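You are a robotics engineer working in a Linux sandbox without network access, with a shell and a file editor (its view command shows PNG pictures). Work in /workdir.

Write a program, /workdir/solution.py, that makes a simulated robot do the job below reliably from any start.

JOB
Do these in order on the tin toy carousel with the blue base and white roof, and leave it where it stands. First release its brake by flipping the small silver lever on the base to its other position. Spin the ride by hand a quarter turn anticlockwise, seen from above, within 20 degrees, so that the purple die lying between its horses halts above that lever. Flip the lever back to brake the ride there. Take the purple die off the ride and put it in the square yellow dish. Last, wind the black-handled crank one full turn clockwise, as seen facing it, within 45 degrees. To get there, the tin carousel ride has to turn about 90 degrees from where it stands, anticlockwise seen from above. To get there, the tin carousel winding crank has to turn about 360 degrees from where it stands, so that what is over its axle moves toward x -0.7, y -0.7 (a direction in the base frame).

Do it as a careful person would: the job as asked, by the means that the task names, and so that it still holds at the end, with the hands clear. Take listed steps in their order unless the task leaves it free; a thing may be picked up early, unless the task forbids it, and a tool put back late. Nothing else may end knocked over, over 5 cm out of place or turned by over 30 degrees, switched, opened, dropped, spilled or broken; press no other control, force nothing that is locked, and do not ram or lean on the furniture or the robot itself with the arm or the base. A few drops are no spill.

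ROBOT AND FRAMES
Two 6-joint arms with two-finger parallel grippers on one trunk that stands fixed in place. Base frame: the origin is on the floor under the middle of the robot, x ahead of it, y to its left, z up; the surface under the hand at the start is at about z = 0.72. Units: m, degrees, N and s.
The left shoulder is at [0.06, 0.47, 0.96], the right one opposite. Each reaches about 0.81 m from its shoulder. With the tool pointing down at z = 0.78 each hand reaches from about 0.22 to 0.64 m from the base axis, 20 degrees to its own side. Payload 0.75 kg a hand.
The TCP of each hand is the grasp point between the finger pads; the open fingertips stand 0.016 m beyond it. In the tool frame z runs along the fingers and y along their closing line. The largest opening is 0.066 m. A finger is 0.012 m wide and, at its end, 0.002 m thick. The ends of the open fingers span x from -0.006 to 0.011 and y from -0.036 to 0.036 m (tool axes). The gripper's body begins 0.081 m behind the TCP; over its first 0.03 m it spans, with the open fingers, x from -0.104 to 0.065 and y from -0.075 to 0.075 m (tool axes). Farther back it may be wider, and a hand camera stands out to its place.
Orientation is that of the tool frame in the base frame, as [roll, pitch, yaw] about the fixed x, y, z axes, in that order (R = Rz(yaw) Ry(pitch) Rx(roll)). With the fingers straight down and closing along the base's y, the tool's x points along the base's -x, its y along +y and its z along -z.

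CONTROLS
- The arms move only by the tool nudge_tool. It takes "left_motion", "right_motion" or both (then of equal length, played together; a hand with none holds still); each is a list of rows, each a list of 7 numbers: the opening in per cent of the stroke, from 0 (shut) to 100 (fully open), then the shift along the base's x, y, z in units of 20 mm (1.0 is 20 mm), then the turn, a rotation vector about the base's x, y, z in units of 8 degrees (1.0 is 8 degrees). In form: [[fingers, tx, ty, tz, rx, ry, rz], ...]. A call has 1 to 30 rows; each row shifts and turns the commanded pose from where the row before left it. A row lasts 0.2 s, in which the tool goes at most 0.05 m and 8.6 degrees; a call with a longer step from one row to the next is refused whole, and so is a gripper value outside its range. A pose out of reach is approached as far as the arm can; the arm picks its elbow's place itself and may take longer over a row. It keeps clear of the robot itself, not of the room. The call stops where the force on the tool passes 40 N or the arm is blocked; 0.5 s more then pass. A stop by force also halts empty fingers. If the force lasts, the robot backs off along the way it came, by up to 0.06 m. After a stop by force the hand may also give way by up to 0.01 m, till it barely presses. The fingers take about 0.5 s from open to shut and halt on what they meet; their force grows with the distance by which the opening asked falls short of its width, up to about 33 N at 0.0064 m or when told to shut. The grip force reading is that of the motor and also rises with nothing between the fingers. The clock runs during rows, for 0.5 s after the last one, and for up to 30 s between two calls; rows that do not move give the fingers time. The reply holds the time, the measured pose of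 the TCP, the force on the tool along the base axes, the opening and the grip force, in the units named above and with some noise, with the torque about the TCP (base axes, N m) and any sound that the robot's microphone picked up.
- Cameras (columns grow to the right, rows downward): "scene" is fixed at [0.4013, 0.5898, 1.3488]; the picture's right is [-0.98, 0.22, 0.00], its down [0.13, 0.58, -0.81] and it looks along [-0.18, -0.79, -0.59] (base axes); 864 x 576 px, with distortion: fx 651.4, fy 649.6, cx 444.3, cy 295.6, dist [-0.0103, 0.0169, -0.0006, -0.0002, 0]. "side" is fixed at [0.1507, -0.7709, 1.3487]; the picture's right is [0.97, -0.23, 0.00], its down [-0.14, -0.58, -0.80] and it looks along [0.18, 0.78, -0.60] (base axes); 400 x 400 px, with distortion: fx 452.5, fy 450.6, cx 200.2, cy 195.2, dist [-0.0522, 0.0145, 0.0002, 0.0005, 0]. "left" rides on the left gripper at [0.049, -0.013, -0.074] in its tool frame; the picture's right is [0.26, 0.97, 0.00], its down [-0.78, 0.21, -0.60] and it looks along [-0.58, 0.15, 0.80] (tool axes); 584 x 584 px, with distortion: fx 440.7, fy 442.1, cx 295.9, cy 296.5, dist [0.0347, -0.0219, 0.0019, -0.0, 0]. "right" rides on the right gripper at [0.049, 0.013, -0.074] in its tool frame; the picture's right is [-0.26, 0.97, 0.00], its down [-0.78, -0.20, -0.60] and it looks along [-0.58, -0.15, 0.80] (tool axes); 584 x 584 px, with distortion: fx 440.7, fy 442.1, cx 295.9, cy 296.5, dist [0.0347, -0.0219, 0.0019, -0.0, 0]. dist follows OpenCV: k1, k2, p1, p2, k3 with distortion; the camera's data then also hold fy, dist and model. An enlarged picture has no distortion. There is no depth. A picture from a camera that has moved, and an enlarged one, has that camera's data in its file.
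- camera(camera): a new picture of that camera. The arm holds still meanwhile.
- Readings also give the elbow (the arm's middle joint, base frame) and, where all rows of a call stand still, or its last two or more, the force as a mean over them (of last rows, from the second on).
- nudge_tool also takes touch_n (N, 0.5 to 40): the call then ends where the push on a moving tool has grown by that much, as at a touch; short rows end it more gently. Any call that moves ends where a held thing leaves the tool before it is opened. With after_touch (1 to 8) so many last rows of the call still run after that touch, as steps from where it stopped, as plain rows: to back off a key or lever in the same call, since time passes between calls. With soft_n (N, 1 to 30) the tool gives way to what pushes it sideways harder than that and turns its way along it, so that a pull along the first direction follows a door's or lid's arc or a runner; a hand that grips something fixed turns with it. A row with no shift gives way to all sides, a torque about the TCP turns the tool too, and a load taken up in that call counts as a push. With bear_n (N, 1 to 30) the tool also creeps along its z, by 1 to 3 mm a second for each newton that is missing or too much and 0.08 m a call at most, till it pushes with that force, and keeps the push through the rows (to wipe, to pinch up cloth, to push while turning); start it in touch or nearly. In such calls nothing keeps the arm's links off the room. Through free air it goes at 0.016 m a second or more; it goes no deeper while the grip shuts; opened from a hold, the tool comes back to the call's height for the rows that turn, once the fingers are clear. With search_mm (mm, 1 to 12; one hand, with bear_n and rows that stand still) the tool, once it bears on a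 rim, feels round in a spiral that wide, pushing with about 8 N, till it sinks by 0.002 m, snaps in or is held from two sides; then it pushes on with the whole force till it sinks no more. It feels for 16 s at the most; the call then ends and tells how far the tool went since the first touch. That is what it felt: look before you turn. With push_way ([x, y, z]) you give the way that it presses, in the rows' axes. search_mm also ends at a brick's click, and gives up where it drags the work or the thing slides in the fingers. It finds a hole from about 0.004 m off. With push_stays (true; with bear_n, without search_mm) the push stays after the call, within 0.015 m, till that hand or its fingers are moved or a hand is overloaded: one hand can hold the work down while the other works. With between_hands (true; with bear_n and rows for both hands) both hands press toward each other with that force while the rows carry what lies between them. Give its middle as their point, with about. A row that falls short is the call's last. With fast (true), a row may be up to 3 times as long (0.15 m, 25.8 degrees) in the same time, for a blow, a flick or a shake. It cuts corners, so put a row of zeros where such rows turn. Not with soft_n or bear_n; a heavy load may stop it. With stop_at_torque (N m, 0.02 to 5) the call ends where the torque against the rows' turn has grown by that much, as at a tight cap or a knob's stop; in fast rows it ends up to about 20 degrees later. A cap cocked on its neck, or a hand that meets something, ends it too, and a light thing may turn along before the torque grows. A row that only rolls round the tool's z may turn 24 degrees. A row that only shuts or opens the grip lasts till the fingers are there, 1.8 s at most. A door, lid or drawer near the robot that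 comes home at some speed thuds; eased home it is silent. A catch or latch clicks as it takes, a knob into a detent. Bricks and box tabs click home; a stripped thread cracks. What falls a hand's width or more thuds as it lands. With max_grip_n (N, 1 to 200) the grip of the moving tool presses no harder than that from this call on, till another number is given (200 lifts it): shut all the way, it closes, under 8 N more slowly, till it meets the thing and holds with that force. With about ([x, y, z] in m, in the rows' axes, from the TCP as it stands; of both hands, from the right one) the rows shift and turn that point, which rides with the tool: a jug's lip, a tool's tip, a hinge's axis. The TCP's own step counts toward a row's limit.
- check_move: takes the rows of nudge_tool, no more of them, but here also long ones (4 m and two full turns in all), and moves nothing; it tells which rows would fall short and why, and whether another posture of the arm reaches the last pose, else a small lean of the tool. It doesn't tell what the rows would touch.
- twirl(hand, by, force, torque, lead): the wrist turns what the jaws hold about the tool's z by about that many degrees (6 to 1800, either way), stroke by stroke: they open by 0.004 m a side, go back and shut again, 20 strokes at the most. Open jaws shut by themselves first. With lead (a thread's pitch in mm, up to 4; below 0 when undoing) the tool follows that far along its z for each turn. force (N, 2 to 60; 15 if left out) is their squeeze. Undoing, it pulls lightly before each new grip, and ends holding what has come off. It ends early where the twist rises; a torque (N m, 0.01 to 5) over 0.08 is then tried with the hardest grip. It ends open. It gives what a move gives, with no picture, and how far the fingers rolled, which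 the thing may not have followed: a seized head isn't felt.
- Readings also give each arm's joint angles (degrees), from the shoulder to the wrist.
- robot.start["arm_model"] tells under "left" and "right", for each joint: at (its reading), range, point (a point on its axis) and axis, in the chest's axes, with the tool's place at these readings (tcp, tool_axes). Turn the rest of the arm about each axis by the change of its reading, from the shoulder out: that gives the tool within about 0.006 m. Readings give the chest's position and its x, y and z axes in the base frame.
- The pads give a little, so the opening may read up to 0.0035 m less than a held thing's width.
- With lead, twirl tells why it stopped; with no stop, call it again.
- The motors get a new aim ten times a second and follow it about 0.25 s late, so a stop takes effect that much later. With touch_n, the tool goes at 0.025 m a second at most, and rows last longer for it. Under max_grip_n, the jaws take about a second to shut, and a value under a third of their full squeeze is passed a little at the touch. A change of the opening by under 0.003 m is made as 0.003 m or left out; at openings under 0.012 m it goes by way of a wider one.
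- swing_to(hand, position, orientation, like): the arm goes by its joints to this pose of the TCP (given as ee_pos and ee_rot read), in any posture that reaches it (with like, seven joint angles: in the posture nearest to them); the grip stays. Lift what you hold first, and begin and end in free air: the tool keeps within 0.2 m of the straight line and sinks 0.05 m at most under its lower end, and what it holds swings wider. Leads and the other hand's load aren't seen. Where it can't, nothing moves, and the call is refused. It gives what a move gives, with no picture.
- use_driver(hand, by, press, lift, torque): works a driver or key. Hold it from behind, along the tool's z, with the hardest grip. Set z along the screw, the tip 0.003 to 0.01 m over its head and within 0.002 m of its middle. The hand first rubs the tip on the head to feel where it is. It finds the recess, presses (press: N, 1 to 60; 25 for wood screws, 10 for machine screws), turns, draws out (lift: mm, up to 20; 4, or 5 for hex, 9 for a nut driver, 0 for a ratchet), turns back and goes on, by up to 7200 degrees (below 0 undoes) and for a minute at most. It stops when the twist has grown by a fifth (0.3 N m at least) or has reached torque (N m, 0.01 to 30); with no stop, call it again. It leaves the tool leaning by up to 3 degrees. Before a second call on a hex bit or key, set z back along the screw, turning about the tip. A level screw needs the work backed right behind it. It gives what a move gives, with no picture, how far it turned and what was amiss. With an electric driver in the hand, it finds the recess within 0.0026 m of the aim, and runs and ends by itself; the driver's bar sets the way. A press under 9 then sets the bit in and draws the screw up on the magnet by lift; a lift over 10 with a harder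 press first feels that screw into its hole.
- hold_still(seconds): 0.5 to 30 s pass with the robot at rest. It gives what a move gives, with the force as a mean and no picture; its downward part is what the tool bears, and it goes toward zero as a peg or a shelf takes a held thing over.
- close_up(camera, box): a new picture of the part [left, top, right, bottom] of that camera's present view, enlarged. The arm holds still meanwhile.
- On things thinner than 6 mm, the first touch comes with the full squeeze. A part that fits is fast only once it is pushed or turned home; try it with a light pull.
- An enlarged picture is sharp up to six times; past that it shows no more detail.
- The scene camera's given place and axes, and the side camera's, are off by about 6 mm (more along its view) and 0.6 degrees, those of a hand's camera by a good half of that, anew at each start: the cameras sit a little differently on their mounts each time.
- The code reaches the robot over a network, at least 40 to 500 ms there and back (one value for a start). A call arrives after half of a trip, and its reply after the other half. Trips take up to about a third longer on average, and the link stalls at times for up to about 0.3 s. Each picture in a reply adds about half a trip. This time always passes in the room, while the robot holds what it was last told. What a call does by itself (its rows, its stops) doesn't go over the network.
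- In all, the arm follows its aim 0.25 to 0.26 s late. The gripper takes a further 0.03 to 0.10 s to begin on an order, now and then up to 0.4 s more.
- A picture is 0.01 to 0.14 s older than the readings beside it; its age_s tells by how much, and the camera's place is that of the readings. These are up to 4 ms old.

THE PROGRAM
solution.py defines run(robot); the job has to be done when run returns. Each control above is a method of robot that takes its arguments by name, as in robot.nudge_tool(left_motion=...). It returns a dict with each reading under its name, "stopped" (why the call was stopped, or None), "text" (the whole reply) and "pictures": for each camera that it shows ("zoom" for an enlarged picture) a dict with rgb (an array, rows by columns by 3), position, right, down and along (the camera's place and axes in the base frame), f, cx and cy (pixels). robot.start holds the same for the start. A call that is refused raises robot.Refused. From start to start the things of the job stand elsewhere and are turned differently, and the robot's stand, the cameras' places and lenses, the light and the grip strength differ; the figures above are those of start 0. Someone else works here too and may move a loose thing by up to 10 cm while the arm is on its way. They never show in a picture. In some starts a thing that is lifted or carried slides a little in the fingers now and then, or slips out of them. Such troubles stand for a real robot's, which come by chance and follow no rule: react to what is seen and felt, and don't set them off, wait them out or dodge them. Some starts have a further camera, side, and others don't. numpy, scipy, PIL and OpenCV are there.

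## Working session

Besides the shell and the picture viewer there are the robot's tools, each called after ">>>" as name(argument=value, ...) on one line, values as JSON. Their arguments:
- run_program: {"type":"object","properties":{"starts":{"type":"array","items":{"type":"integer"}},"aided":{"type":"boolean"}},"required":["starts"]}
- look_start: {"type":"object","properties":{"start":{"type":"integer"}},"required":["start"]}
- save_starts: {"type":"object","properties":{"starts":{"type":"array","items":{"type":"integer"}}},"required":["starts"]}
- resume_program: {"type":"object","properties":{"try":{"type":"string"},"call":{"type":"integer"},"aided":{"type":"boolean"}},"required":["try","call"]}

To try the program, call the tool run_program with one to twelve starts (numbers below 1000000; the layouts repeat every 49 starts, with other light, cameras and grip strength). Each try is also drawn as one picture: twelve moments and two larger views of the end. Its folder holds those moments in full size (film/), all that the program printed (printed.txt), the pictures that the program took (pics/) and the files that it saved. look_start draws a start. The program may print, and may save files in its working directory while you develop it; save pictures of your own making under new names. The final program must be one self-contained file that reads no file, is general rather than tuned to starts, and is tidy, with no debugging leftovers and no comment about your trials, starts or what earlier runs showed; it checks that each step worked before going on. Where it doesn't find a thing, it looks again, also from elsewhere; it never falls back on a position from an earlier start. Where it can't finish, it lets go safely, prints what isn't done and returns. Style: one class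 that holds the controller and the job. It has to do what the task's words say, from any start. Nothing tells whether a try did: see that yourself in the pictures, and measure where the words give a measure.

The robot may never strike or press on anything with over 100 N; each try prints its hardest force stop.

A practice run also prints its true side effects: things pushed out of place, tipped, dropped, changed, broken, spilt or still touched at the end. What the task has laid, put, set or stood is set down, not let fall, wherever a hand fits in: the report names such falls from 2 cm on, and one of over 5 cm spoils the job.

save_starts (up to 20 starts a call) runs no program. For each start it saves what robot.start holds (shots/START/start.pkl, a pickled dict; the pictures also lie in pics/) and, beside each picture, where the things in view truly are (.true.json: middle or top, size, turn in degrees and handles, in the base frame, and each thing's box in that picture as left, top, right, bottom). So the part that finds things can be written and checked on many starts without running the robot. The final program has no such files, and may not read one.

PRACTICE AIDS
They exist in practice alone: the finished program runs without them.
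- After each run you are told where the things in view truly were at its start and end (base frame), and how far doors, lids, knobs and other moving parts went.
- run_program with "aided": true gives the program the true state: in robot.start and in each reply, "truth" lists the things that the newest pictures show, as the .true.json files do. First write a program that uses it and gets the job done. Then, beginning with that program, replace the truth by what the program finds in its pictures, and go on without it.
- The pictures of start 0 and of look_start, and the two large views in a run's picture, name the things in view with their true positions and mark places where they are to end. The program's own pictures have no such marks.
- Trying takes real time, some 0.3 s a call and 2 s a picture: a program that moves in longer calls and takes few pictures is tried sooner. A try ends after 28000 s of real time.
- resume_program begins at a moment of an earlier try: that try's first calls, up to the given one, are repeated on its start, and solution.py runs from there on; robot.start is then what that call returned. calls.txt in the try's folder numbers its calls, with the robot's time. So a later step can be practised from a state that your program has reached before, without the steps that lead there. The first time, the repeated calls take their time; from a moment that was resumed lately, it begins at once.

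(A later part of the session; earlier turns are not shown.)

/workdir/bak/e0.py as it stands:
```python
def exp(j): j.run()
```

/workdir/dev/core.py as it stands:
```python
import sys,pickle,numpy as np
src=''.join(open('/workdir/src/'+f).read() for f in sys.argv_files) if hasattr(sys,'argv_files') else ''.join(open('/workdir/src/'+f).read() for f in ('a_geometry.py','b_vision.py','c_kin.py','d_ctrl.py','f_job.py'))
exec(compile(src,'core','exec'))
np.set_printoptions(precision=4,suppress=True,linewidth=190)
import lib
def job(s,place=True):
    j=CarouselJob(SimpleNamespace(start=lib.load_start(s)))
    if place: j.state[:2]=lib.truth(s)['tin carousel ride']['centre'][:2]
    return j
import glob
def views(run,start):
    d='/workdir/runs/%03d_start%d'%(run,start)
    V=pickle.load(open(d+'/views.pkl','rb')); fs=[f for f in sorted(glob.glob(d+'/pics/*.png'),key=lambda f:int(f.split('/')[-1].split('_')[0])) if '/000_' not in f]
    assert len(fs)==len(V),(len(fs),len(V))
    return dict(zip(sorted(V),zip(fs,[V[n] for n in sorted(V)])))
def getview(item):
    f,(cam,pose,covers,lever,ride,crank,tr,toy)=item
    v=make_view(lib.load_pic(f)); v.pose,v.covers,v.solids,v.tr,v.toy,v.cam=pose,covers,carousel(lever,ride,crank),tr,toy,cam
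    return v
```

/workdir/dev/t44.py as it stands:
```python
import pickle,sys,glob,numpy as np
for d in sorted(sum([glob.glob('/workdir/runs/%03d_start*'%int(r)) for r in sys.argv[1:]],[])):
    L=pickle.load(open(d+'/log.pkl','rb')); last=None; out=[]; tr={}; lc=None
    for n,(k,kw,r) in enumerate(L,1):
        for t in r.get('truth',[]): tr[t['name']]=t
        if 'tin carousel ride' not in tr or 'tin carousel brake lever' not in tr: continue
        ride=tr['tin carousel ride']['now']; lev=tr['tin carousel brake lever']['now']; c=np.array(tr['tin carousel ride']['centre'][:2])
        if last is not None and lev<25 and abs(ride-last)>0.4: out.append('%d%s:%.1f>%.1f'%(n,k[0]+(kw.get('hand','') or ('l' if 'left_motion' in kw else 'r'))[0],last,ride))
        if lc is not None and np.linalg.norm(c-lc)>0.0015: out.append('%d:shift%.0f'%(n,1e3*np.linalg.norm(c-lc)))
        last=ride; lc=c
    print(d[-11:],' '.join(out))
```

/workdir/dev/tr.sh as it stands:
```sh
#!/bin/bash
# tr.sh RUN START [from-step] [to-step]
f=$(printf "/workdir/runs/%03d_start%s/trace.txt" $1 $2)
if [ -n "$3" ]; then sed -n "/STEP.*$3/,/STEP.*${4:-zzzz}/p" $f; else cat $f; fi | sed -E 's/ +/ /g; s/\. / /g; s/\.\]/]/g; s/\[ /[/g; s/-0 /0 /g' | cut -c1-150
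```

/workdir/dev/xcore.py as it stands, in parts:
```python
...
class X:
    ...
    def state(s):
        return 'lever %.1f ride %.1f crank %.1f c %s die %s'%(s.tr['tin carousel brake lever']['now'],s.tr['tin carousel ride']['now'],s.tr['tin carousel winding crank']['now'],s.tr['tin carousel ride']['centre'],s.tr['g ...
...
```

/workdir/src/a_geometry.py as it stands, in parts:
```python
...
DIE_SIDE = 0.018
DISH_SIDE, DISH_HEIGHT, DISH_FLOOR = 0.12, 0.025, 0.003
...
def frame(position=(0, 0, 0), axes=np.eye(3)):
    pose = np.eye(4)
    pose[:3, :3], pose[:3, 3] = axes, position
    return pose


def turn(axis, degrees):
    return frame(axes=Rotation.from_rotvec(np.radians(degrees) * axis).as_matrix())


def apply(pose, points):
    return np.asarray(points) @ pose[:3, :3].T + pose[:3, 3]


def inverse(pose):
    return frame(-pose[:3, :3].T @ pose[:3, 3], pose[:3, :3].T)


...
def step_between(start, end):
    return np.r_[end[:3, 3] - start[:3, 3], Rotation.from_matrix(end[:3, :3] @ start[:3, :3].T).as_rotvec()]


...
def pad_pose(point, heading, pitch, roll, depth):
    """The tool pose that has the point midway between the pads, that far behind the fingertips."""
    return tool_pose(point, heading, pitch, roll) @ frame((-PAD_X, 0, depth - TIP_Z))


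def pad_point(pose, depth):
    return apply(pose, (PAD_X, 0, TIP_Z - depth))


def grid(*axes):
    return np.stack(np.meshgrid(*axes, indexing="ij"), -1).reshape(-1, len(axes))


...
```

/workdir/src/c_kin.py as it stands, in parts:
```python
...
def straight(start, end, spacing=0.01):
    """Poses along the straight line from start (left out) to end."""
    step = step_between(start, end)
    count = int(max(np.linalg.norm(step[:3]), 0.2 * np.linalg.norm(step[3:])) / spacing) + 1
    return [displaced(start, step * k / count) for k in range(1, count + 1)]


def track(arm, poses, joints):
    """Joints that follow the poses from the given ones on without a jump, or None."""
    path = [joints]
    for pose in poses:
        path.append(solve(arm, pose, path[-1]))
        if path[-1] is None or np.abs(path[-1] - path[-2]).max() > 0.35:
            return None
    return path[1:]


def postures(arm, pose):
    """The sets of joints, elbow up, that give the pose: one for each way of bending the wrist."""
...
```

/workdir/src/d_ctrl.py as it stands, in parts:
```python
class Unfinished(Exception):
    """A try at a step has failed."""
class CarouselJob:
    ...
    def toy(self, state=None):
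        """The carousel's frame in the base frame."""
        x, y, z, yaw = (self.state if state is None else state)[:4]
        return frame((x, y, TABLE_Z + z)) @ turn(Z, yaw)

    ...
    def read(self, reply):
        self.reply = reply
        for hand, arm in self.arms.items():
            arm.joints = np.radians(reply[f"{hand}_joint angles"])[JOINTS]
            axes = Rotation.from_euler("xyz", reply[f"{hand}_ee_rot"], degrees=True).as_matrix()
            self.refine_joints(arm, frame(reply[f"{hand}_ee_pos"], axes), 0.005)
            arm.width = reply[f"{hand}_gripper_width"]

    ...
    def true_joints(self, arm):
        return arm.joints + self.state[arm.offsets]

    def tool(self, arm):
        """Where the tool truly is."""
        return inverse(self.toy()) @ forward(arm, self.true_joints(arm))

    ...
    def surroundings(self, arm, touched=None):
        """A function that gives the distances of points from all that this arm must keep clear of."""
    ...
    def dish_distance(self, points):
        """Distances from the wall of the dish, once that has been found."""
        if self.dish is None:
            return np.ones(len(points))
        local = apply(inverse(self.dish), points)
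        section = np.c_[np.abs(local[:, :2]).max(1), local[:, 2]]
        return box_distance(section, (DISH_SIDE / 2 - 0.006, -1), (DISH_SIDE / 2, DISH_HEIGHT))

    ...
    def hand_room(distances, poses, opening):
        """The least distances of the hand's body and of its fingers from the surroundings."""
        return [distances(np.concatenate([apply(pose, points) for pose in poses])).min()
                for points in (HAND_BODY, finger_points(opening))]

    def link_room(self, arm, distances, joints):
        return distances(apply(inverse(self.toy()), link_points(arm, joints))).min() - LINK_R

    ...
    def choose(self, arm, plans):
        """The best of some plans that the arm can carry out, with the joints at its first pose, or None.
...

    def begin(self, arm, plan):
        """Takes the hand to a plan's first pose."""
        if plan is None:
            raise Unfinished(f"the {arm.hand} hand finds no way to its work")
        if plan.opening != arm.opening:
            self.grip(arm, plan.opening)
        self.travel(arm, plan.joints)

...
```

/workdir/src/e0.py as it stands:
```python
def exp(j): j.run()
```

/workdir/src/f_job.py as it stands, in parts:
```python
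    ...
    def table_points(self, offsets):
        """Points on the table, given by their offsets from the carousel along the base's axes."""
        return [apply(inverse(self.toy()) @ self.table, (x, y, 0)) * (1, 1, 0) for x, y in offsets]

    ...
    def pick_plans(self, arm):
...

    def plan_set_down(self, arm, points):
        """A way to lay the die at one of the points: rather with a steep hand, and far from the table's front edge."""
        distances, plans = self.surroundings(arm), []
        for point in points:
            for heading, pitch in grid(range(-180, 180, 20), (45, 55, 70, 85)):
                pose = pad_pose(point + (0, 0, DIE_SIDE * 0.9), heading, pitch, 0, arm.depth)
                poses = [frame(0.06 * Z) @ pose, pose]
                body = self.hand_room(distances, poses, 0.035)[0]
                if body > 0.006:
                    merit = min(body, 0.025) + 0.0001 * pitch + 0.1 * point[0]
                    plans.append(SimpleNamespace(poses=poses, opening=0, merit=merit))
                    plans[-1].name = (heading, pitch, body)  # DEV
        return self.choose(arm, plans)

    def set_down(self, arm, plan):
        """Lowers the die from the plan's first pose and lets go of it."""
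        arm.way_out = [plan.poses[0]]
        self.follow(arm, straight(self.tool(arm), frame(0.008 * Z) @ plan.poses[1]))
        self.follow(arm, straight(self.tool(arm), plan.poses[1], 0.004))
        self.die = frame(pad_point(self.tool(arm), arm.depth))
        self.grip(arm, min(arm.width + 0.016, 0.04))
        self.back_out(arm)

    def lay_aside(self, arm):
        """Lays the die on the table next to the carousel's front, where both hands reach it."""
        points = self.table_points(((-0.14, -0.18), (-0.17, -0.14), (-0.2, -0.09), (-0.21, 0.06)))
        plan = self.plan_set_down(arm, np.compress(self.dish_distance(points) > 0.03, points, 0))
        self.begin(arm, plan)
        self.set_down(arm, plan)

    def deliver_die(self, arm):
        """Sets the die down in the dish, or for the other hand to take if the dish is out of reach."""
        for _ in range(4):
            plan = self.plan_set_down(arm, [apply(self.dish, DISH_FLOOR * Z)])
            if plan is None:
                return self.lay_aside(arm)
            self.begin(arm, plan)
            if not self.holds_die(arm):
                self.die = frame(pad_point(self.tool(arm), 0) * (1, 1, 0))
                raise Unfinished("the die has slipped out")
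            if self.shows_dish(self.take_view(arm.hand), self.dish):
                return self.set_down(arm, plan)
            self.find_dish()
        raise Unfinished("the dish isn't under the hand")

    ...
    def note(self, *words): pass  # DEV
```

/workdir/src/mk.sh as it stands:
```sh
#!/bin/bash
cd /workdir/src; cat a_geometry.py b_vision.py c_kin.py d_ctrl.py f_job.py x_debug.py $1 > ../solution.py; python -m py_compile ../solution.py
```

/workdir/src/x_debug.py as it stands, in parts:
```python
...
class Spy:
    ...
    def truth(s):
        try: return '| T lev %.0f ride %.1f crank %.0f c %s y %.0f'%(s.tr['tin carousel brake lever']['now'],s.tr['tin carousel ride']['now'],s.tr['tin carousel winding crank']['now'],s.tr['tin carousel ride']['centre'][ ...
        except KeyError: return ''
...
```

```bash
cd /workdir/src; python - <<'E'
def edit(name, pairs):
    s=open(name).read()
    for a,b in pairs:
        assert s.count(a)==1,(name,s.count(a),a)
        s=s.replace(a,b)
    open(name,'w').write(s)
edit('c_kin.py',[
('''def track(arm, poses, joints):''','''def around(start, end, berth, haste):
    """Poses from start (left out) to end that keep the berth from the z axis and, with haste, sink early."""
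    poses = straight(start, end, 0.015)
    for pose, share in zip(poses, np.linspace(0, 1, len(poses) + 1)[1:]):
        radius = np.hypot(*pose[:2, 3])
        least = min(berth, np.hypot(*start[:2, 3]) + 0.3 * share, np.hypot(*end[:2, 3]) + 0.3 * (1 - share))
        pose[:2, 3] *= max(1, least / radius)
        pose[2, 3] = end[2, 3] + (start[2, 3] - end[2, 3]) * (1 - share) ** haste
    return poses


def track(arm, poses, joints):'''),
])
edit('d_ctrl.py',[
('''    def begin(self, arm, plan):''','''    def can_follow(self, arm, poses):
        """Tells whether the arm can go through the poses from where it is, with room to spare."""
        path, distances = track(arm, [self.toy() @ pose for pose in poses], self.true_joints(arm)), self.surroundings(arm)
        if path is None or np.min([path - arm.limits[:, 0], arm.limits[:, 1] - path]) < 0.1:
            return False
        wanted = np.minimum(0.015, np.array(self.hand_room(distances, [self.tool(arm)], arm.width)) - 0.003)
        return (np.abs(path)[:, [2, 4]].min() > 0.35 and (self.hand_room(distances, poses, arm.width) > wanted).all()
                and min(self.link_room(arm, distances, joints) for joints in path[::2]) > 0.01)

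    def begin(self, arm, plan):'''),
])
s=open('f_job.py').read()
a=s.index("    def plan_set_down("); b=s.index("    def set_down(")
s=s[:a]+'''    def carry(self, arm, points):
        """Takes the die to just above one of the points and returns the plan to set it down; None if out of reach.

        It goes low around the carousel and far from the table's front edge if it can, in case the die slips out.
        """
        start, distances, plans = self.tool(arm), self.surroundings(arm), []
        for point in points:
            for heading, pitch in grid(range(-180, 180, 20), (45, 55, 70, 85)):
                pose = pad_pose(point + (0, 0, DIE_SIDE * 0.9), heading, pitch, 0, arm.depth)
                poses = [frame(0.06 * Z) @ pose, pose]
                body = self.hand_room(distances, poses, 0.035)[0]
                if body > 0.006 and postures(arm, self.toy() @ pose):
                    merit = min(body, 0.025) + 0.1 * point[0] - 0.004 * np.linalg.norm(step_between(start, pose)[3:])
                    plans.append(SimpleNamespace(poses=poses, opening=0, merit=merit))
                    plans[-1].name = (heading, pitch, body)  # DEV
        for plan in sorted(plans, key=lambda plan: -plan.merit)[:30]:
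            for berth, haste in grid((0.175, 0.2, 0.225), (2, 1)):
                poses = around(start, plan.poses[0], berth, haste)
                if self.can_follow(arm, poses) and postures(arm, self.toy() @ plan.poses[1]):
                    self.note('carry', *plan.name, berth * 100, haste)  # DEV
                    if not self.follow(arm, poses):
                        raise Unfinished(f"the {arm.hand} hand was stopped")
                    return plan
        plan = self.choose(arm, plans)
        if plan:
            self.begin(arm, plan)
        return plan

'''+s[b:]
s=s.replace(" and postures(arm, self.toy() @ plan.poses[1]):",":")
open('f_job.py','w').write(s)
edit('f_job.py',[
('''        plan = self.plan_set_down(arm, np.compress(self.dish_distance(points) > 0.03, points, 0))
        self.begin(arm, plan)
        self.set_down(arm, plan)
''','''        plan = self.carry(arm, np.compress(self.dish_distance(points) > 0.03, points, 0))
        if plan is None:
            raise Unfinished("there is no place to lay the die")
        self.set_down(arm, plan)
'''),
('''            plan = self.plan_set_down(arm, [apply(self.dish, DISH_FLOOR * Z)])
            if plan is None:
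                return self.lay_aside(arm)
            self.begin(arm, plan)
''','''            plan = self.carry(arm, [apply(self.dish, DISH_FLOOR * Z)])
            if plan is None:
                return self.lay_aside(arm)
'''),
])
E
cd ../dev; cat > t50.py <<'E'
from core import *
import sys,time
for s in eval(sys.argv[1]):
    j=job(s); j.state[4]=90; j.table=frame(j.toy()[:3,3]); T=lib.truth(s); t=T['finished badge dish']; j.dish=inverse(j.toy())@frame((*t['centre'][:2],0.72))@turn(Z,t['yaw'])
    if 'game die' not in T: continue
    j.die=turn(Z,90)@inverse(j.toy())@frame(T['game die']['centre'])@turn(Z,T['game die']['yaw']); out=[]; t0=time.process_time()
    for rnd in range(2):
        for a in j.arms.values(): a.joints=j.PARK.copy(); a.opening=0.03
        plans=j.pick_plans(j.right); opts=[(q.score+b,a,q) for a,b in ((j.right,0.006),(j.left,0)) for q in [j.choose(a,plans)] if q]
        _,a,q=max(opts,key=lambda o:o[0]); a.depth=q.depth; a.width=0.02; a.opening=0
        a.joints=track(a,[j.toy()@p for p in straight(q.poses[0],q.pose(q.level+0.06,0.004))],q.joints)[-1]
        def follow(arm,poses):
            P=np.array([p[:3,3] for p in poses]); out.append('x>%.0f zmean %.0f n%d'%(100*P[:,0].min(),100*P[:,2].mean(),len(P))); return True
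        j.follow=follow; j.note=lambda *w: out.append('%s h%.0f p%.0f b%.0f berth %.1f haste %d'%(a.hand[0],w[1],w[2],1e3*w[3],w[4],w[5])); j.begin=lambda arm,p: out.append(arm.hand+' SWING')
        p=j.carry(a,[apply(j.dish,DISH_FLOOR*Z)])
        if p: break
        pts=j.table_points(((-0.14, -0.18), (-0.17, -0.14), (-0.2, -0.09), (-0.21, 0.06)))
        p=j.carry(a,np.compress(j.dish_distance(pts)>0.03,pts,0)); j.die=frame(pad_point(p.poses[1],a.depth)*(1,1,0)+0.009*Z)@turn(Z,30); out.append('ASIDE %s ->'%(100*j.die[:2,3]).round())
    print(s,*out,'%.0fs'%(time.process_time()-t0),flush=True)
E
python t50.py "range(0,20)" > a.txt & python t50.py "range(20,39)" > b.txt; wait; cat a.txt b.txt
```

```text
0 r h-20 p55 b35 berth 17.5 haste 2 x>-17 zmean 12 n23 4s
1 r h-20 p55 b34 berth 17.5 haste 2 x>-17 zmean 12 n22 5s
2 r h-20 p55 b40 berth 17.5 haste 2 x>-17 zmean 12 n26 5s
3 r h-20 p55 b36 berth 17.5 haste 2 x>-16 zmean 12 n23 5s
4 r h-20 p55 b36 berth 17.5 haste 2 x>-16 zmean 12 n27 5s
5 l h-20 p55 b37 berth 17.5 haste 2 x>-17 zmean 12 n15 ASIDE [-14. -18.] -> r h120 p85 b80 berth 17.5 haste 2 x>-13 zmean 9 n12 9s
6 r h-20 p55 b38 berth 17.5 haste 2 x>-17 zmean 12 n27 5s
7 r h-20 p55 b33 berth 17.5 haste 2 x>-17 zmean 12 n23 5s
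8 r h-20 p70 b66 berth 17.5 haste 1 x>-17 zmean 14 n24 5s
9 r h-20 p55 b37 berth 17.5 haste 2 x>-17 zmean 12 n24 5s
10 r h-20 p55 b34 berth 17.5 haste 2 x>-16 zmean 12 n26 5s
11 r h-20 p55 b38 berth 17.5 haste 2 x>-17 zmean 12 n27 5s
12 r h-20 p55 b38 berth 17.5 haste 2 x>-18 zmean 12 n30 5s
13 r h-40 p55 b38 berth 17.5 haste 2 x>-17 zmean 12 n30 5s
14 r h-20 p55 b42 berth 17.5 haste 2 x>-17 zmean 13 n27 5s
15 r h-40 p55 b37 berth 17.5 haste 2 x>-17 zmean 12 n28 5s
16 r h0 p55 b34 berth 17.5 haste 2 x>-17 zmean 12 n23 5s
17 l h-40 p55 b27 berth 17.5 haste 1 x>-17 zmean 14 n15 ASIDE [-14. -18.] -> r h120 p85 b81 berth 17.5 haste 2 x>-13 zmean 9 n14 9s
18 r h-20 p55 b38 berth 17.5 haste 2 x>-17 zmean 12 n27 5s
19 r h-20 p55 b44 berth 17.5 haste 1 x>-17 zmean 15 n24 5s
20 r h-20 p55 b43 berth 17.5 haste 2 x>-19 zmean 13 n25 4s
21 r h-20 p55 b37 berth 17.5 haste 2 x>-17 zmean 12 n27 5s
22 r h-20 p55 b38 berth 17.5 haste 2 x>-16 zmean 12 n26 5s
23 r h-20 p55 b36 berth 17.5 haste 2 x>-17 zmean 12 n21 5s
24 r h-20 p55 b36 berth 17.5 haste 2 x>-18 zmean 12 n26 5s
25 r h-20 p55 b38 berth 17.5 haste 2 x>-16 zmean 12 n22 5s
26 r h-20 p55 b43 berth 17.5 haste 2 x>-17 zmean 13 n23 5s
27 r h-40 p55 b44 berth 17.5 haste 2 x>-17 zmean 13 n28 5s
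28 r h0 p85 b38 berth 17.5 haste 2 x>-19 zmean 13 n23 4s
29 r h-40 p55 b38 berth 17.5 haste 2 x>-17 zmean 12 n29 4s
30 r h-20 p55 b37 berth 17.5 haste 2 x>-17 zmean 12 n27 4s
31 r h0 p55 b36 berth 17.5 haste 2 x>-17 zmean 12 n19 5s
32 r h-40 p70 b31 berth 17.5 haste 1 x>-17 zmean 14 n28 5s
33 r h-20 p70 b63 berth 17.5 haste 1 x>-18 zmean 14 n28 5s
34 r h-40 p55 b35 berth 17.5 haste 2 x>-17 zmean 12 n29 5s
35 r h0 p85 b43 berth 17.5 haste 2 x>-18 zmean 13 n22 5s
36 r h-20 p70 b41 berth 17.5 haste 2 x>-17 zmean 12 n22 5s
37 l h-40 p55 b28 berth 17.5 haste 1 x>-17 zmean 14 n15 ASIDE [-14. -18.] -> r h120 p85 b81 berth 17.5 haste 2 x>-12 zmean 9 n15 9s
38 r h-20 p55 b37 berth 17.5 haste 2 x>-17 zmean 12 n21 5s
```

```bash
cd /workdir/src; ./mk.sh e0.py
```

```text
(no output)
```

>>> run_program(starts=[167,173,180,182,164,184,152,166], aided=true)

```text
start 167: the program ran to its end; ended at 423 s after 261 calls; force stops 0; side effects: none; picture: runs/031_start167/film.png
truly, at the start (base frame, m): tin carousel brake lever middle [0.43, 0.001, 0.763], turned to -0.0 degrees (shut 0.0, open 50.0); tin carousel ride middle [0.57, 0.0, 0.95], turned to -0.0 degrees (shut 0.0, open 360.0); game die middle [0.581, 0.043, 0.843], turned 89.0 degrees; finished badge dish middle [0.397, -0.352, 0.732], turned 38.0 degrees; tin carousel winding crank middle [0.454, 0.116, 0.744], turned to 0.0 degrees (shut 0.0, open 360.0); tin carousel middle [0.57, 0.0, 0.773], turned -135.0 degrees
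truly, at the end (base frame, m): tin carousel brake lever middle [0.431, 0.001, 0.763], turned to -0.0 degrees (shut 0.0, open 50.0); tin carousel ride middle [0.571, 0.001, 0.95], turned to 89.7 degrees (shut 0.0, open 360.0); game die middle [0.386, -0.345, 0.733], turned 160.0 degrees; finished badge dish middle [0.4, -0.351, 0.732], turned 38.0 degrees; tin carousel winding crank middle [0.454, 0.116, 0.744], turned to 361.0 degrees (shut 0.0, open 360.0); toy truck middle [0.38, -0.56, 0.733], turned -140.0 degrees
truly, parts that move: tin carousel brake lever turns from 0 (shut) to 50 (open) degrees: -0 at the start, -0 to 50 on the way, -0 at the end; tin carousel ride turns from 0 (shut) to 360 (open) degrees: -0 at the start, -1.4 to 90.1 on the way, 89.7 at the end; tin carousel winding crank turns from 0 (shut) to 360 (open) degrees: 0 at the start, -0.7 to 361 on the way, 361 at the end
The job is done.
cpu 51

start 173: the program ran to its end; ended at 465 s after 273 calls; force stops 0; side effects: none; picture: runs/031_start173/film.png
truly, at the start (base frame, m): tin carousel brake lever middle [0.43, -0.049, 0.763], turned to -0.0 degrees (shut 0.0, open 50.0); tin carousel ride middle [0.57, -0.05, 0.95], turned to 0.0 degrees (shut 0.0, open 360.0); game die middle [0.57, -0.012, 0.843], turned -179.0 degrees; finished badge dish middle [0.408, -0.359, 0.732], turned 127.0 degrees; tin carousel winding crank middle [0.454, 0.066, 0.744], turned to -0.0 degrees (shut 0.0, open 360.0); tin carousel middle [0.57, -0.05, 0.773], turned -135.0 degrees
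truly, at the end (base frame, m): tin carousel brake lever middle [0.429, -0.05, 0.763], turned to -0.0 degrees (shut 0.0, open 50.0); tin carousel ride middle [0.569, -0.05, 0.95], turned to 91.2 degrees (shut 0.0, open 360.0); game die middle [0.402, -0.35, 0.733], turned -110.0 degrees; finished badge dish middle [0.413, -0.358, 0.732], turned 127.0 degrees; tin carousel winding crank middle [0.452, 0.065, 0.744], turned to 359.8 degrees (shut 0.0, open 360.0); toy truck middle [0.38, -0.61, 0.733], turned -140.0 degrees
truly, parts that move: tin carousel brake lever turns from 0 (shut) to 50 (open) degrees: -0 at the start, -0 to 50 on the way, -0 at the end; tin carousel ride turns from 0 (shut) to 360 (open) degrees: 0 at the start, -1.7 to 91.4 on the way, 91.2 at the end; tin carousel winding crank turns from 0 (shut) to 360 (open) degrees: -0 at the start, -0 to 359.8 on the way, 359.8 at the end
The job is done.
cpu 57

start 180: the program ran to its end; ended at 530 s after 291 calls; force stops 0; side effects: none; picture: runs/031_start180/film.png
truly, at the start (base frame, m): tin carousel brake lever middle [0.38, -0.099, 0.763], turned to -0.0 degrees (shut 0.0, open 50.0); tin carousel ride middle [0.52, -0.1, 0.95], turned to 0.0 degrees (shut 0.0, open 360.0); game die middle [0.533, -0.004, 0.843], turned 7.0 degrees; finished badge dish middle [0.535, -0.45, 0.732], turned -170.0 degrees; tin carousel winding crank middle [0.404, 0.016, 0.744], turned to -0.0 degrees (shut 0.0, open 360.0); tin carousel middle [0.52, -0.1, 0.773], turned -135.0 degrees
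truly, at the end (base frame, m): tin carousel brake lever middle [0.38, -0.099, 0.763], turned to -0.0 degrees (shut 0.0, open 50.0); tin carousel ride middle [0.52, -0.099, 0.95], turned to 90.2 degrees (shut 0.0, open 360.0); game die middle [0.538, -0.453, 0.733], turned 71.0 degrees; finished badge dish middle [0.535, -0.45, 0.732], turned -170.0 degrees; tin carousel winding crank middle [0.403, 0.016, 0.744], turned to 360.0 degrees (shut 0.0, open 360.0)
truly, parts that move: tin carousel brake lever turns from 0 (shut) to 50 (open) degrees: -0 at the start, -0 to 50 on the way, -0 at the end; tin carousel ride turns from 0 (shut) to 360 (open) degrees: 0 at the start, -1.1 to 90.3 on the way, 90.2 at the end; tin carousel winding crank turns from 0 (shut) to 360 (open) degrees: -0 at the start, -0 to 360 on the way, 360 at the end
The job is done.
cpu 59

start 182: the program ran to its end; ended at 498 s after 272 calls; force stops 0; side effects: none; picture: runs/031_start182/film.png
truly, at the start (base frame, m): tin carousel brake lever middle [0.38, -0.049, 0.763], turned to -0.0 degrees (shut 0.0, open 50.0); tin carousel ride middle [0.52, -0.05, 0.95], turned to 0.0 degrees (shut 0.0, open 360.0); game die middle [0.539, 0.01, 0.843], turned 156.0 degrees; finished badge dish middle [0.343, -0.344, 0.732], turned 103.0 degrees; tin carousel winding crank middle [0.404, 0.066, 0.744], turned to -0.0 degrees (shut 0.0, open 360.0); tin carousel middle [0.52, -0.05, 0.773], turned -135.0 degrees
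truly, at the end (base frame, m): tin carousel brake lever middle [0.38, -0.049, 0.763], turned to -0.0 degrees (shut 0.0, open 50.0); tin carousel ride middle [0.52, -0.05, 0.95], turned to 87.1 degrees (shut 0.0, open 360.0); game die middle [0.344, -0.343, 0.733], turned -91.0 degrees; finished badge dish middle [0.344, -0.343, 0.732], turned 103.0 degrees; tin carousel winding crank middle [0.403, 0.065, 0.744], turned to 357.7 degrees (shut 0.0, open 360.0); toy truck middle [0.33, -0.61, 0.733], turned -140.0 degrees
truly, parts that move: tin carousel brake lever turns from 0 (shut) to 50 (open) degrees: -0 at the start, -0 to 50 on the way, -0 at the end; tin carousel ride turns from 0 (shut) to 360 (open) degrees: 0 at the start, -1.5 to 87.1 on the way, 87.1 at the end; tin carousel winding crank turns from 0 (shut) to 360 (open) degrees: -0 at the start, -0 to 357.7 on the way, 357.7 at the end
The job is done.
cpu 56

start 164: the program ran to its end; ended at 706 s after 375 calls; force stops 0; side effects: none; picture: runs/031_start164/film.png
truly, at the start (base frame, m): tin carousel brake lever middle [0.38, 0.051, 0.763], turned to -0.0 degrees (shut 0.0, open 50.0); tin carousel ride middle [0.52, 0.05, 0.95], turned to 0.0 degrees (shut 0.0, open 360.0); game die middle [0.51, 0.074, 0.843], turned -145.0 degrees; finished badge dish middle [0.387, -0.341, 0.732], turned 43.0 degrees; tin carousel winding crank middle [0.404, 0.166, 0.744], turned to -0.0 degrees (shut 0.0, open 360.0); tin carousel middle [0.52, 0.05, 0.773], turned -135.0 degrees; toy van middle [0.78, 0.245, 0.839], turned -7.0 degrees
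truly, at the end (base frame, m): tin carousel brake lever middle [0.379, 0.05, 0.763], turned to -0.0 degrees (shut 0.0, open 50.0); tin carousel ride middle [0.519, 0.052, 0.95], turned to 89.1 degrees (shut 0.0, open 360.0); game die middle [0.39, -0.343, 0.733], turned -83.0 degrees; finished badge dish middle [0.387, -0.341, 0.732], turned 43.0 degrees; tin carousel winding crank middle [0.398, 0.162, 0.744], turned to 352.7 degrees (shut 0.0, open 360.0); toy truck middle [0.33, -0.51, 0.733], turned -140.0 degrees; toy robot middle [0.36, -0.67, 0.786], turned -90.0 degrees; soft dusting brush middle [0.48, -0.57, 0.74], turned -90.0 degrees
truly, parts that move: tin carousel brake lever turns from 0 (shut) to 50 (open) degrees: -0 at the start, -0 to 50 on the way, -0 at the end; tin carousel ride turns from 0 (shut) to 360 (open) degrees: 0 at the start, -1.6 to 93.9 on the way, 89.1 at the end; tin carousel winding crank turns from 0 (shut) to 360 (open) degrees: -0 at the start, -0.7 to 352.7 on the way, 352.7 at the end
Setback in putting the die in the dish: the die isn't in the fingers
The job is done.
cpu 77

start 184: the program ran to its end; ended at 505 s after 313 calls; force stops 2, the hardest at 40 N; side effects: none; picture: runs/031_start184/film.png
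truly, at the start (base frame, m): tin carousel brake lever middle [0.38, 0.051, 0.763], turned to -0.0 degrees (shut 0.0, open 50.0); tin carousel ride middle [0.52, 0.05, 0.95], turned to -0.0 degrees (shut 0.0, open 360.0); game die middle [0.503, 0.08, 0.843], turned -42.0 degrees; finished badge dish middle [0.548, -0.294, 0.732], turned 129.0 degrees; tin carousel winding crank middle [0.404, 0.166, 0.744], turned to 0.0 degrees (shut 0.0, open 360.0); tin carousel middle [0.52, 0.05, 0.773], turned -135.0 degrees
truly, at the end (base frame, m): tin carousel brake lever middle [0.379, 0.052, 0.763], turned to -0.0 degrees (shut 0.0, open 50.0); tin carousel ride middle [0.519, 0.052, 0.95], turned to 79.8 degrees (shut 0.0, open 360.0); game die middle [0.549, -0.292, 0.733], turned 49.0 degrees; finished badge dish middle [0.548, -0.294, 0.732], turned 129.0 degrees; tin carousel winding crank middle [0.4, 0.165, 0.744], turned to 354.8 degrees (shut 0.0, open 360.0); toy truck middle [0.33, -0.51, 0.733], turned -140.0 degrees; toy robot middle [0.36, -0.67, 0.786], turned -90.0 degrees; soft dusting brush middle [0.48, -0.57, 0.74], turned -90.0 degrees
truly, parts that move: tin carousel brake lever turns from 0 (shut) to 50 (open) degrees: -0 at the start, -0 to 50 on the way, -0 at the end; tin carousel ride turns from 0 (shut) to 360 (open) degrees: -0 at the start, -1.1 to 89 on the way, 79.8 at the end; tin carousel winding crank turns from 0 (shut) to 360 (open) degrees: 0 at the start, -2.9 to 354.8 on the way, 354.8 at the end
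The job is done.
cpu 64

start 152: the program ran to its end; ended at 482 s after 314 calls; force stops 6, the hardest at 40 N; side effects: none; picture: runs/031_start152/film.png
truly, at the start (base frame, m): tin carousel brake lever middle [0.43, 0.101, 0.763], turned to -0.0 degrees (shut 0.0, open 50.0); tin carousel ride middle [0.57, 0.1, 0.95], turned to 0.0 degrees (shut 0.0, open 360.0); game die middle [0.552, 0.152, 0.843], turned 170.0 degrees; finished badge dish middle [0.457, -0.269, 0.732], turned 174.0 degrees; tin carousel winding crank middle [0.454, 0.216, 0.744], turned to -0.0 degrees (shut 0.0, open 360.0); tin carousel middle [0.57, 0.1, 0.773], turned -135.0 degrees
truly, at the end (base frame, m): tin carousel brake lever middle [0.429, 0.107, 0.763], turned to -0.0 degrees (shut 0.0, open 50.0); tin carousel ride middle [0.569, 0.104, 0.95], turned to 87.3 degrees (shut 0.0, open 360.0); game die middle [0.46, -0.271, 0.733], turned -108.0 degrees; finished badge dish middle [0.457, -0.269, 0.732], turned 174.0 degrees; tin carousel winding crank middle [0.453, 0.22, 0.744], turned to 354.7 degrees (shut 0.0, open 360.0); toy truck middle [0.38, -0.46, 0.733], turned -140.0 degrees; toy robot middle [0.41, -0.62, 0.786], turned -90.0 degrees
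truly, parts that move: tin carousel brake lever turns from 0 (shut) to 50 (open) degrees: -0 at the start, -0 to 50 on the way, -0 at the end; tin carousel ride turns from 0 (shut) to 360 (open) degrees: 0 at the start, -0.5 to 95.6 on the way, 87.3 at the end; tin carousel winding crank turns from 0 (shut) to 360 (open) degrees: -0 at the start, -0.8 to 354.7 on the way, 354.7 at the end
The job is done.
cpu 58

start 166: the program ran to its end; ended at 468 s after 278 calls; force stops 0; side effects: none; picture: runs/031_start166/film.png
truly, at the start (base frame, m): tin carousel brake lever middle [0.33, -0.049, 0.763], turned to -0.0 degrees (shut 0.0, open 50.0); tin carousel ride middle [0.47, -0.05, 0.95], turned to -0.0 degrees (shut 0.0, open 360.0); game die middle [0.487, -0.014, 0.843], turned -163.0 degrees; finished badge dish middle [0.427, -0.382, 0.732], turned -18.0 degrees; tin carousel winding crank middle [0.354, 0.066, 0.744], turned to 0.0 degrees (shut 0.0, open 360.0); tin carousel middle [0.47, -0.05, 0.773], turned -135.0 degrees
truly, at the end (base frame, m): tin carousel brake lever middle [0.329, -0.049, 0.763], turned to -0.0 degrees (shut 0.0, open 50.0); tin carousel ride middle [0.469, -0.049, 0.95], turned to 86.0 degrees (shut 0.0, open 360.0); game die middle [0.436, -0.377, 0.733], turned -109.0 degrees; finished badge dish middle [0.428, -0.382, 0.732], turned -18.0 degrees; tin carousel winding crank middle [0.35, 0.064, 0.744], turned to 356.0 degrees (shut 0.0, open 360.0); toy truck middle [0.28, -0.61, 0.733], turned -140.0 degrees
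truly, parts that move: tin carousel brake lever turns from 0 (shut) to 50 (open) degrees: -0 at the start, -0 to 50 on the way, -0 at the end; tin carousel ride turns from 0 (shut) to 360 (open) degrees: -0 at the start, -1.2 to 87 on the way, 86 at the end; tin carousel winding crank turns from 0 (shut) to 360 (open) degrees: 0 at the start, -3.3 to 356 on the way, 356 at the end
The job is done.
cpu 56
```

```bash
cd /workdir/dev; python t44.py 31; for s in 184 152; do echo == $s; ./tr.sh 31 $s | grep -B4 -A3 "STOPPED" | cut -c1-130; done
```

```text
31_start152 150nl:90.0>88.2 151nl:88.2>87.8
31_start164 111nl:89.6>93.5 112nl:93.5>93.9 113nl:93.9>93.5 116nl:93.3>89.7
31_start166 122nr:85.4>84.9 123nr:84.9>87.0 124nr:87.0>86.3
31_start167 116nr:88.0>89.4 117nr:89.4>90.1 140:shift2
31_start173 113nr:85.3>87.5 115nr:87.5>91.4
31_start180 
31_start182 
31_start184 131nl:87.5>88.1 132nl:88.1>88.9 134nl:89.0>87.0 136nl:87.0>80.4
== 184
 push 42 r 12 err [6 -1 -4] F [6 6 -26] w 40.6 g 3 | T lev 7 ride 0.0 crank 0 c [0.52, 0.05] y 0
 push 43 r 14 err [6 0 -4] F [9 10 -30] w 41.3 g 4 | T lev 7 ride 0.0 crank 0 c [0.52, 0.05] y 0
 push 44 r 16 err [6 0 -3] F [7 6 -30] w 41.0 g 3 | T lev 12 ride 0.0 crank 0 c [0.52, 0.05] y 0
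 push 45 r 18 err [5 1 -3] F [8 11 -36] w 40.6 g 2 | T lev 15 ride 0.0 crank 0 c [0.52, 0.05] y 0
 STOPPED 46 stopped in row 3 (right hand): the force on the tool passed its limit at 40 N (the readings are from after the
 push 46 r 20 err [6 2 -3] F [-1 0 -1] w 40.0 g 0 | T lev 20 ride 0.0 crank 0 c [0.52, 0.05] y 0
 STOPPED 47 stopped in row 5 (right hand): the force on the tool passed its limit at 40 N (the readings are from after the
 HEARD 47 click
 push 47 r 22 err [7 8 3] F [1 1 -1] w 40.6 g 3 | T lev 50 ride 0.0 crank 0 c [0.52, 0.05] y 0
 grip 55 r F [3 9 -10] w 65.9 g 0
== 152
 look 36 r m 0.82 h 190 jump [-0.3 0 -0.1] 0.1 ride 0.3 crank -2 yaw -0.0 | T lev 0 ride -0.0 crank 0 c [0.57, 0.1] y 0
 glide 36 38 r err [-0.2 -0.6 -0.3] F [-1 -2 5] w 40.0 g 0 | T lev 0 ride -0.0 crank 0 c [0.57, 0.1] y 0
 push 39 r 2 err [0 -1 -1] F [9 15 -16] w 40.3 g 1 | T lev 2 ride -0.0 crank 0 c [0.57, 0.1] y 0
 push 40 r 4 err [3 -1 -2] F [14 20 -21] w 40.7 g 2 | T lev 3 ride -0.0 crank 0 c [0.57, 0.1] y 0
 STOPPED 41 stopped in row 3 (right hand): the force on the tool passed its limit at 40 N (the readings are from after the
 push 41 r 6 err [4 -2 -4] F [-1 3 -1] w 40.7 g 2 | T lev 2 ride -0.0 crank 0 c [0.57, 0.1] y 0
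 push 42 r 8 err [6 -2 -4] F [12 13 -31] w 41.0 g 3 | T lev 2 ride -0.0 crank 0 c [0.57, 0.1] y 0
 STOPPED 43 stopped in row 3 (right hand): the force on the tool passed its limit at 40 N (the readings are from after the
 push 43 r 10 err [5 -1 -3] F [0 1 -2] w 41.0 g 3 | T lev 4 ride 0.0 crank 0 c [0.57, 0.1] y 0
 STOPPED 44 stopped in row 5 (right hand): the arm was blocked (hand on something outside); the commanded pose is now the 
 push 44 r 12 err [5 0 -3] F [0 2 -2] w 41.0 g 3 | T lev 5 ride 0.0 crank 0 c [0.57, 0.101] y 0
 STOPPED 45 stopped in row 5 (right hand): the force on the tool passed its limit at 40 N (the readings are from after the
 push 45 r 14 err [4 1 -2] F [1 4 -3] w 40.3 g 2 | T lev 8 ride 0.0 crank 0 c [0.569, 0.101] y -1
 STOPPED 46 stopped in row 5 (right hand): the force on the tool passed its limit at 40 N (the readings are from after the
 push 46 r 16 err [5 3 -0] F [0 2 -0] w 40.7 g 2 | T lev 19 ride 0.0 crank 0 c [0.569, 0.102] y -1
 STOPPED 47 stopped in row 4 (right hand): the force on the tool passed its limit at 40 N (the readings are from after the
 push 47 r 18 err [6 4 -4] F [0 0 -0] w 40.3 g 1 | T lev 21 ride 0.0 crank 0 c [0.569, 0.102] y -1
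 STOPPED 48 stopped in row 5 (right hand): the force on the tool passed its limit at 40 N (the readings are from after the
 HEARD 48 click
 push 48 r 20 err [7 6 -0] F [4 9 -2] w 40.0 g 0 | T lev 50 ride 0.0 crank 0 c [0.569, 0.102] y -2
 grip 56 r F [6 15 -11] w 65.9 g 0
```

```bash
cd /workdir/dev; ./tr.sh 31 164 putting checking | grep -vE "parts|dish [0-9n]|overlap" | cut -c1-125 | head -62; echo; ./tr.sh 31 184 putting checking | grep -vE "parts|dish [0-9n]|overlap" | cut -c1-125 | head -24
```

```text
STEP 87 putting the die in the dish
 plan r 107 0.0s [] merit 110.0 score 108.7 q [57 27 95 -42 84 -116]
 plan r 30 0.0s [] merit 93.0 score 91.7 q [92 36 92 -78 80 -17]
 look 95 r m 0.83 h 275 jump [-0.1 0.4 -0.3] 0.2 ride 89.9 crank -1 yaw -0.9 | T lev 0 ride 89.6 crank 0 c [0.521, 0.05] y 0
 look 96 r m 0.85 h 284 jump [0 0 0] 0.0 ride 89.9 crank -1 yaw -0.9 | T lev 0 ride 89.6 crank 0 c [0.521, 0.05] y 0
 die 96 [-24.4 -9.9 122.8] yaw 35 sc 0.92 T [-24 -9 123] yaw 36
 die 97 [-25.4 -10 122.8] yaw 34 sc 0.78 T [-24 -9 123] yaw 36
 plan r 13 0.1s None
 plan l 13 0.0s [-9.1021 19 4 2 6.0817 -2.4096] merit -25.5 score -27.7 q [70 27 110 -98 56 -46]
 grip 100 l F [4 1 -2] w 27.1 g 0
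 look 104 l m 0.85 h 140 jump [1.2 -3.3 -2.1] 0.5 ride 90.4 crank -1 yaw -0.6 | T lev 0 ride 89.6 crank 0 c [0.521, 0.05] y 0
 die 104 [-24 -10.7 122.8] yaw 35 sc 0.86 T [-24 -9 123] yaw 36
 glide 104 107 l err [0.1 1 -2.7] F [7 -15 -10] w 27.1 g 0 | T lev 0 ride 89.6 crank 0 c [0.521, 0.05] y 0
 look 108 l m 0.73 h 99 jump [0.1 0.7 -0.4] 0.1 ride 90.7 crank -1 yaw -0.6 | T lev 0 ride 89.6 crank 0 c [0.521, 0.05] y 0
 die 108 [-24.2 -10.9 122.8] yaw 36 sc 0.83 T [-24 -9 123] yaw 36
 glide 108 109 l err [-0.3 0.5 -0.2] F [-8 11 6] w 27.1 g 0 | T lev 0 ride 89.6 crank 0 c [0.521, 0.05] y 0
 look 110 l m 0.86 h 63 jump [0 0 -0.4] 0.1 ride 90.2 crank -1 yaw -0.6 | T lev 0 ride 89.6 crank 0 c [0.521, 0.05] y 0
 die 110 [-24.9 -11.3 122.8] yaw 37 sc 0.79 T [-24 -9 123] yaw 36
 glide 110 112 l err [-2.2 -2.2 -1 ] F [-10 14 7] w 26.4 g 0 | T lev 0 ride 93.9 crank 0 c [0.521, 0.05] y 0
 grip 113 l F [-9 14 7] w 24.1 g 22
 glide 113 115 l err [-0.7 0.3 -2.1] F [8 -18 -12] w 24.1 g 22 | T lev 0 ride 93.3 crank 0 c [0.521, 0.05] y 0
 plan l 0 0.0s None
 carry -1 [-40 55 0 17.5 1 ] hold [11 3 7]
 grip 121 l F [-5 11 5] w 39.9 g 0
 plan r 87 0.0s [] merit 110.0 score 109.0 q [11 23 101 43 81 -14]
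 die none 128
 plan r 30 0.0s [] merit 92.8 score 91.3 q [92 36 92 -78 79 -17]
 look 132 r m 0.85 h 277 jump [0.2 -0.5 -0.9] 0.2 ride 90.2 crank -1 yaw -0.6 | T lev 0 ride 89.7 crank 0 c [0.521, 0.05] y 0
 look 133 r m 0.85 h 278 jump [0 0 -0] 0.0 ride 90.2 crank -1 yaw -0.6 | T lev 0 ride 89.7 crank 0 c [0.521, 0.05] y 0
 die none 133
 die 134 [-152.5 -205.6 9 ] yaw 0 sc 0.54 T [-151 -183 9] yaw 14
 die none 135
 plan r 90 0.0s [] merit 110.0 score 108.4 q [9 21 105 42 80 -16]
 die none 139
 plan r 99 0.0s [] merit 110.0 score 108.3 q [50 22 90 -36 75 -122]
 die none 142
 plan r 99 0.0s [] merit 110.0 score 108.2 q [24 18 110 50 70 -9]
 die none 145
 plan r 67 0.0s [] merit 110.0 score 108.7 q [22 15 102 23 32 93]
 die none 148
 plan r 109 0.0s [] merit 110.0 score 108.4 q [-22 -32 151 41 53 41]
 die none 150
 plan l 99 0.0s [] merit 76.7 score 74.7 q [73 43 60 -28 112 -49]
 die none 154
 plan l 80 0.0s [] merit 76.7 score 73.5 q [-14 0 146 95 46 6]
 die none 159
 grip 160 l F [3 -1 7] w 66.0 g 0
 plan l 30 0.0s [] merit 91.2 score 89.3 q [84 0 136 109 -42 -61]
 look 163 l m 0.80 h 303 jump [-0.2 1.1 1.2] 0.2 ride 90.2 crank -2 yaw -0.4 | T lev 0 ride 89.7 crank 0 c [0.521, 0.05] y 0
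 look 164 l m 0.81 h 306 jump [0.1 0.8 0.3] 0.2 ride 90.2 crank -2 yaw -0.3 | T lev 0 ride 89.7 crank 0 c [0.521, 0.05] y 0
 die 164 [-150.2 -185.1 9 ] yaw 11 sc 0.61 T [-151 -183 9] yaw 13
 die 165 [-149.9 -184.2 9 ] yaw 13 sc 0.63 T [-151 -183 9] yaw 13
 plan r 52 0.0s [102.5272 80 13 9 52.0203 5.8452] merit 1.5 score -0.3 q [42 29 99 12 48 112]
 plan l 52 0.1s [-77.4728 65 13 9 4.7525 4.4164] merit -0.3 score -16.3 q [59 53 58 11 46 155]
 grip 169 r F [-9 -3 -11] w 36.0 g 0
 die 172 [-150.4 -188.2 9 ] yaw 8 sc 0.49 T [-151 -183 9] yaw 13
 glide 172 173 r err [0.1 -1.1 -1.7] F [2 2 6] w 36.0 g 0 | T lev 0 ride 89.7 crank 0 c [0.521, 0.05] y 0
 die none 174
 glide 174 176 r err [0.9 0.2 0.4] F [-13 -12 4] w 36.0 g 0 | T lev 0 ride 89.7 crank 0 c [0.521, 0.05] y 0
 die none 177
 glide 177 178 r err [1.2 0 0 ] F [-9 -9 6] w 36.0 g 0 | T lev 0 ride 89.7 crank 0 c [0.521, 0.05] y 0
 grip 179 r F [-3 -5 6] w 0.0 g 17

STEP 102 putting the die in the dish
 plan r 93 0.0s [] merit 110.0 score 107.3 q [12 2 120 34 32 74]
 plan r 30 0.0s [] merit 93.0 score 90.2 q [92 35 94 -78 79 -16]
 look 110 r m 0.93 h 299 jump [0.2 0 -0.1] 0.1 ride 87.6 crank -2 yaw -0.7 | T lev 0 ride 87.5 crank 0 c [0.52, 0.051] y 0
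 look 111 r m 0.93 h 300 jump [0.1 0.1 0.1] 0.1 ride 87.6 crank -2 yaw -0.7 | T lev 0 ride 87.5 crank 0 c [0.52, 0.051] y 0
 die 111 [-30.2 -16.5 122.8] yaw 29 sc 0.74 T [-31 -16 123] yaw 46
 die 112 [-31.7 -16.1 122.8] yaw 42 sc 0.74 T [-31 -16 123] yaw 46
 plan r 21 0.0s None
 plan l 21 0.0s [-20.3514 19 4 2 7.66 -1.4944] merit -17.3 score -19.6 q [66 22 119 -116 47 -37]
 grip 115 l F [-2 -2 -3] w 26.9 g 0
 REFUSED swing_to it found no way there; nothing moved
 REFUSED swing_to it found no way there; nothing moved
 look 122 l m 0.85 h 138 jump [0.1 -0.9 -0.1] 0.0 ride 87.8 crank -2 yaw -0.7 | T lev 0 ride 87.5 crank 0 c [0.52, 0.051] y 0
 die 122 [-31.1 -16.3 122.8] yaw 46 sc 0.91 T [-31 -16 123] yaw 46
 glide 122 126 l err [0 0.3 -2.7] F [0 2 -6] w 26.9 g 0 | T lev 0 ride 87.5 crank 0 c [0.52, 0.051] y 0
 look 127 l m 0.80 h 127 jump [0.1 -0.4 0.5] 0.2 ride 87.5 crank -2 yaw -0.7 | T lev 0 ride 87.5 crank 0 c [0.52, 0.051] y 0
 die 127 [-31.4 -16.2 122.8] yaw 48 sc 0.83 T [-31 -16 123] yaw 46
 glide 127 129 l err [0.3 -0.6 -1.2] F [4 -3 5] w 26.9 g 0 | T lev 0 ride 87.5 crank 0 c [0.52, 0.051] y 0
 look 130 l m 0.95 h 53 jump [-0.3 0 0.1] 0.1 ride 87.5 crank -2 yaw -0.7 | T lev 0 ride 87.5 crank 0 c [0.52, 0.051] y 0
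 die 130 [-31.4 -15.8 122.8] yaw 48 sc 0.69 T [-31 -16 123] yaw 46
 glide 130 132 l err [-0.3 -0.2 -0.7] F [-8 10 7] w 26.9 g 0 | T lev 0 ride 88.9 crank 0 c [0.52, 0.051] y 0
 grip 133 l F [-7 10 6] w 17.0 g 33
 glide 133 135 l err [-0.6 1.2 -4 ] F [9 -12 -10] w 17.0 g 33 | T lev 0 ride 87.0 crank 0 c [0.52, 0.051] y 0
 plan l 0 0.0s None
```

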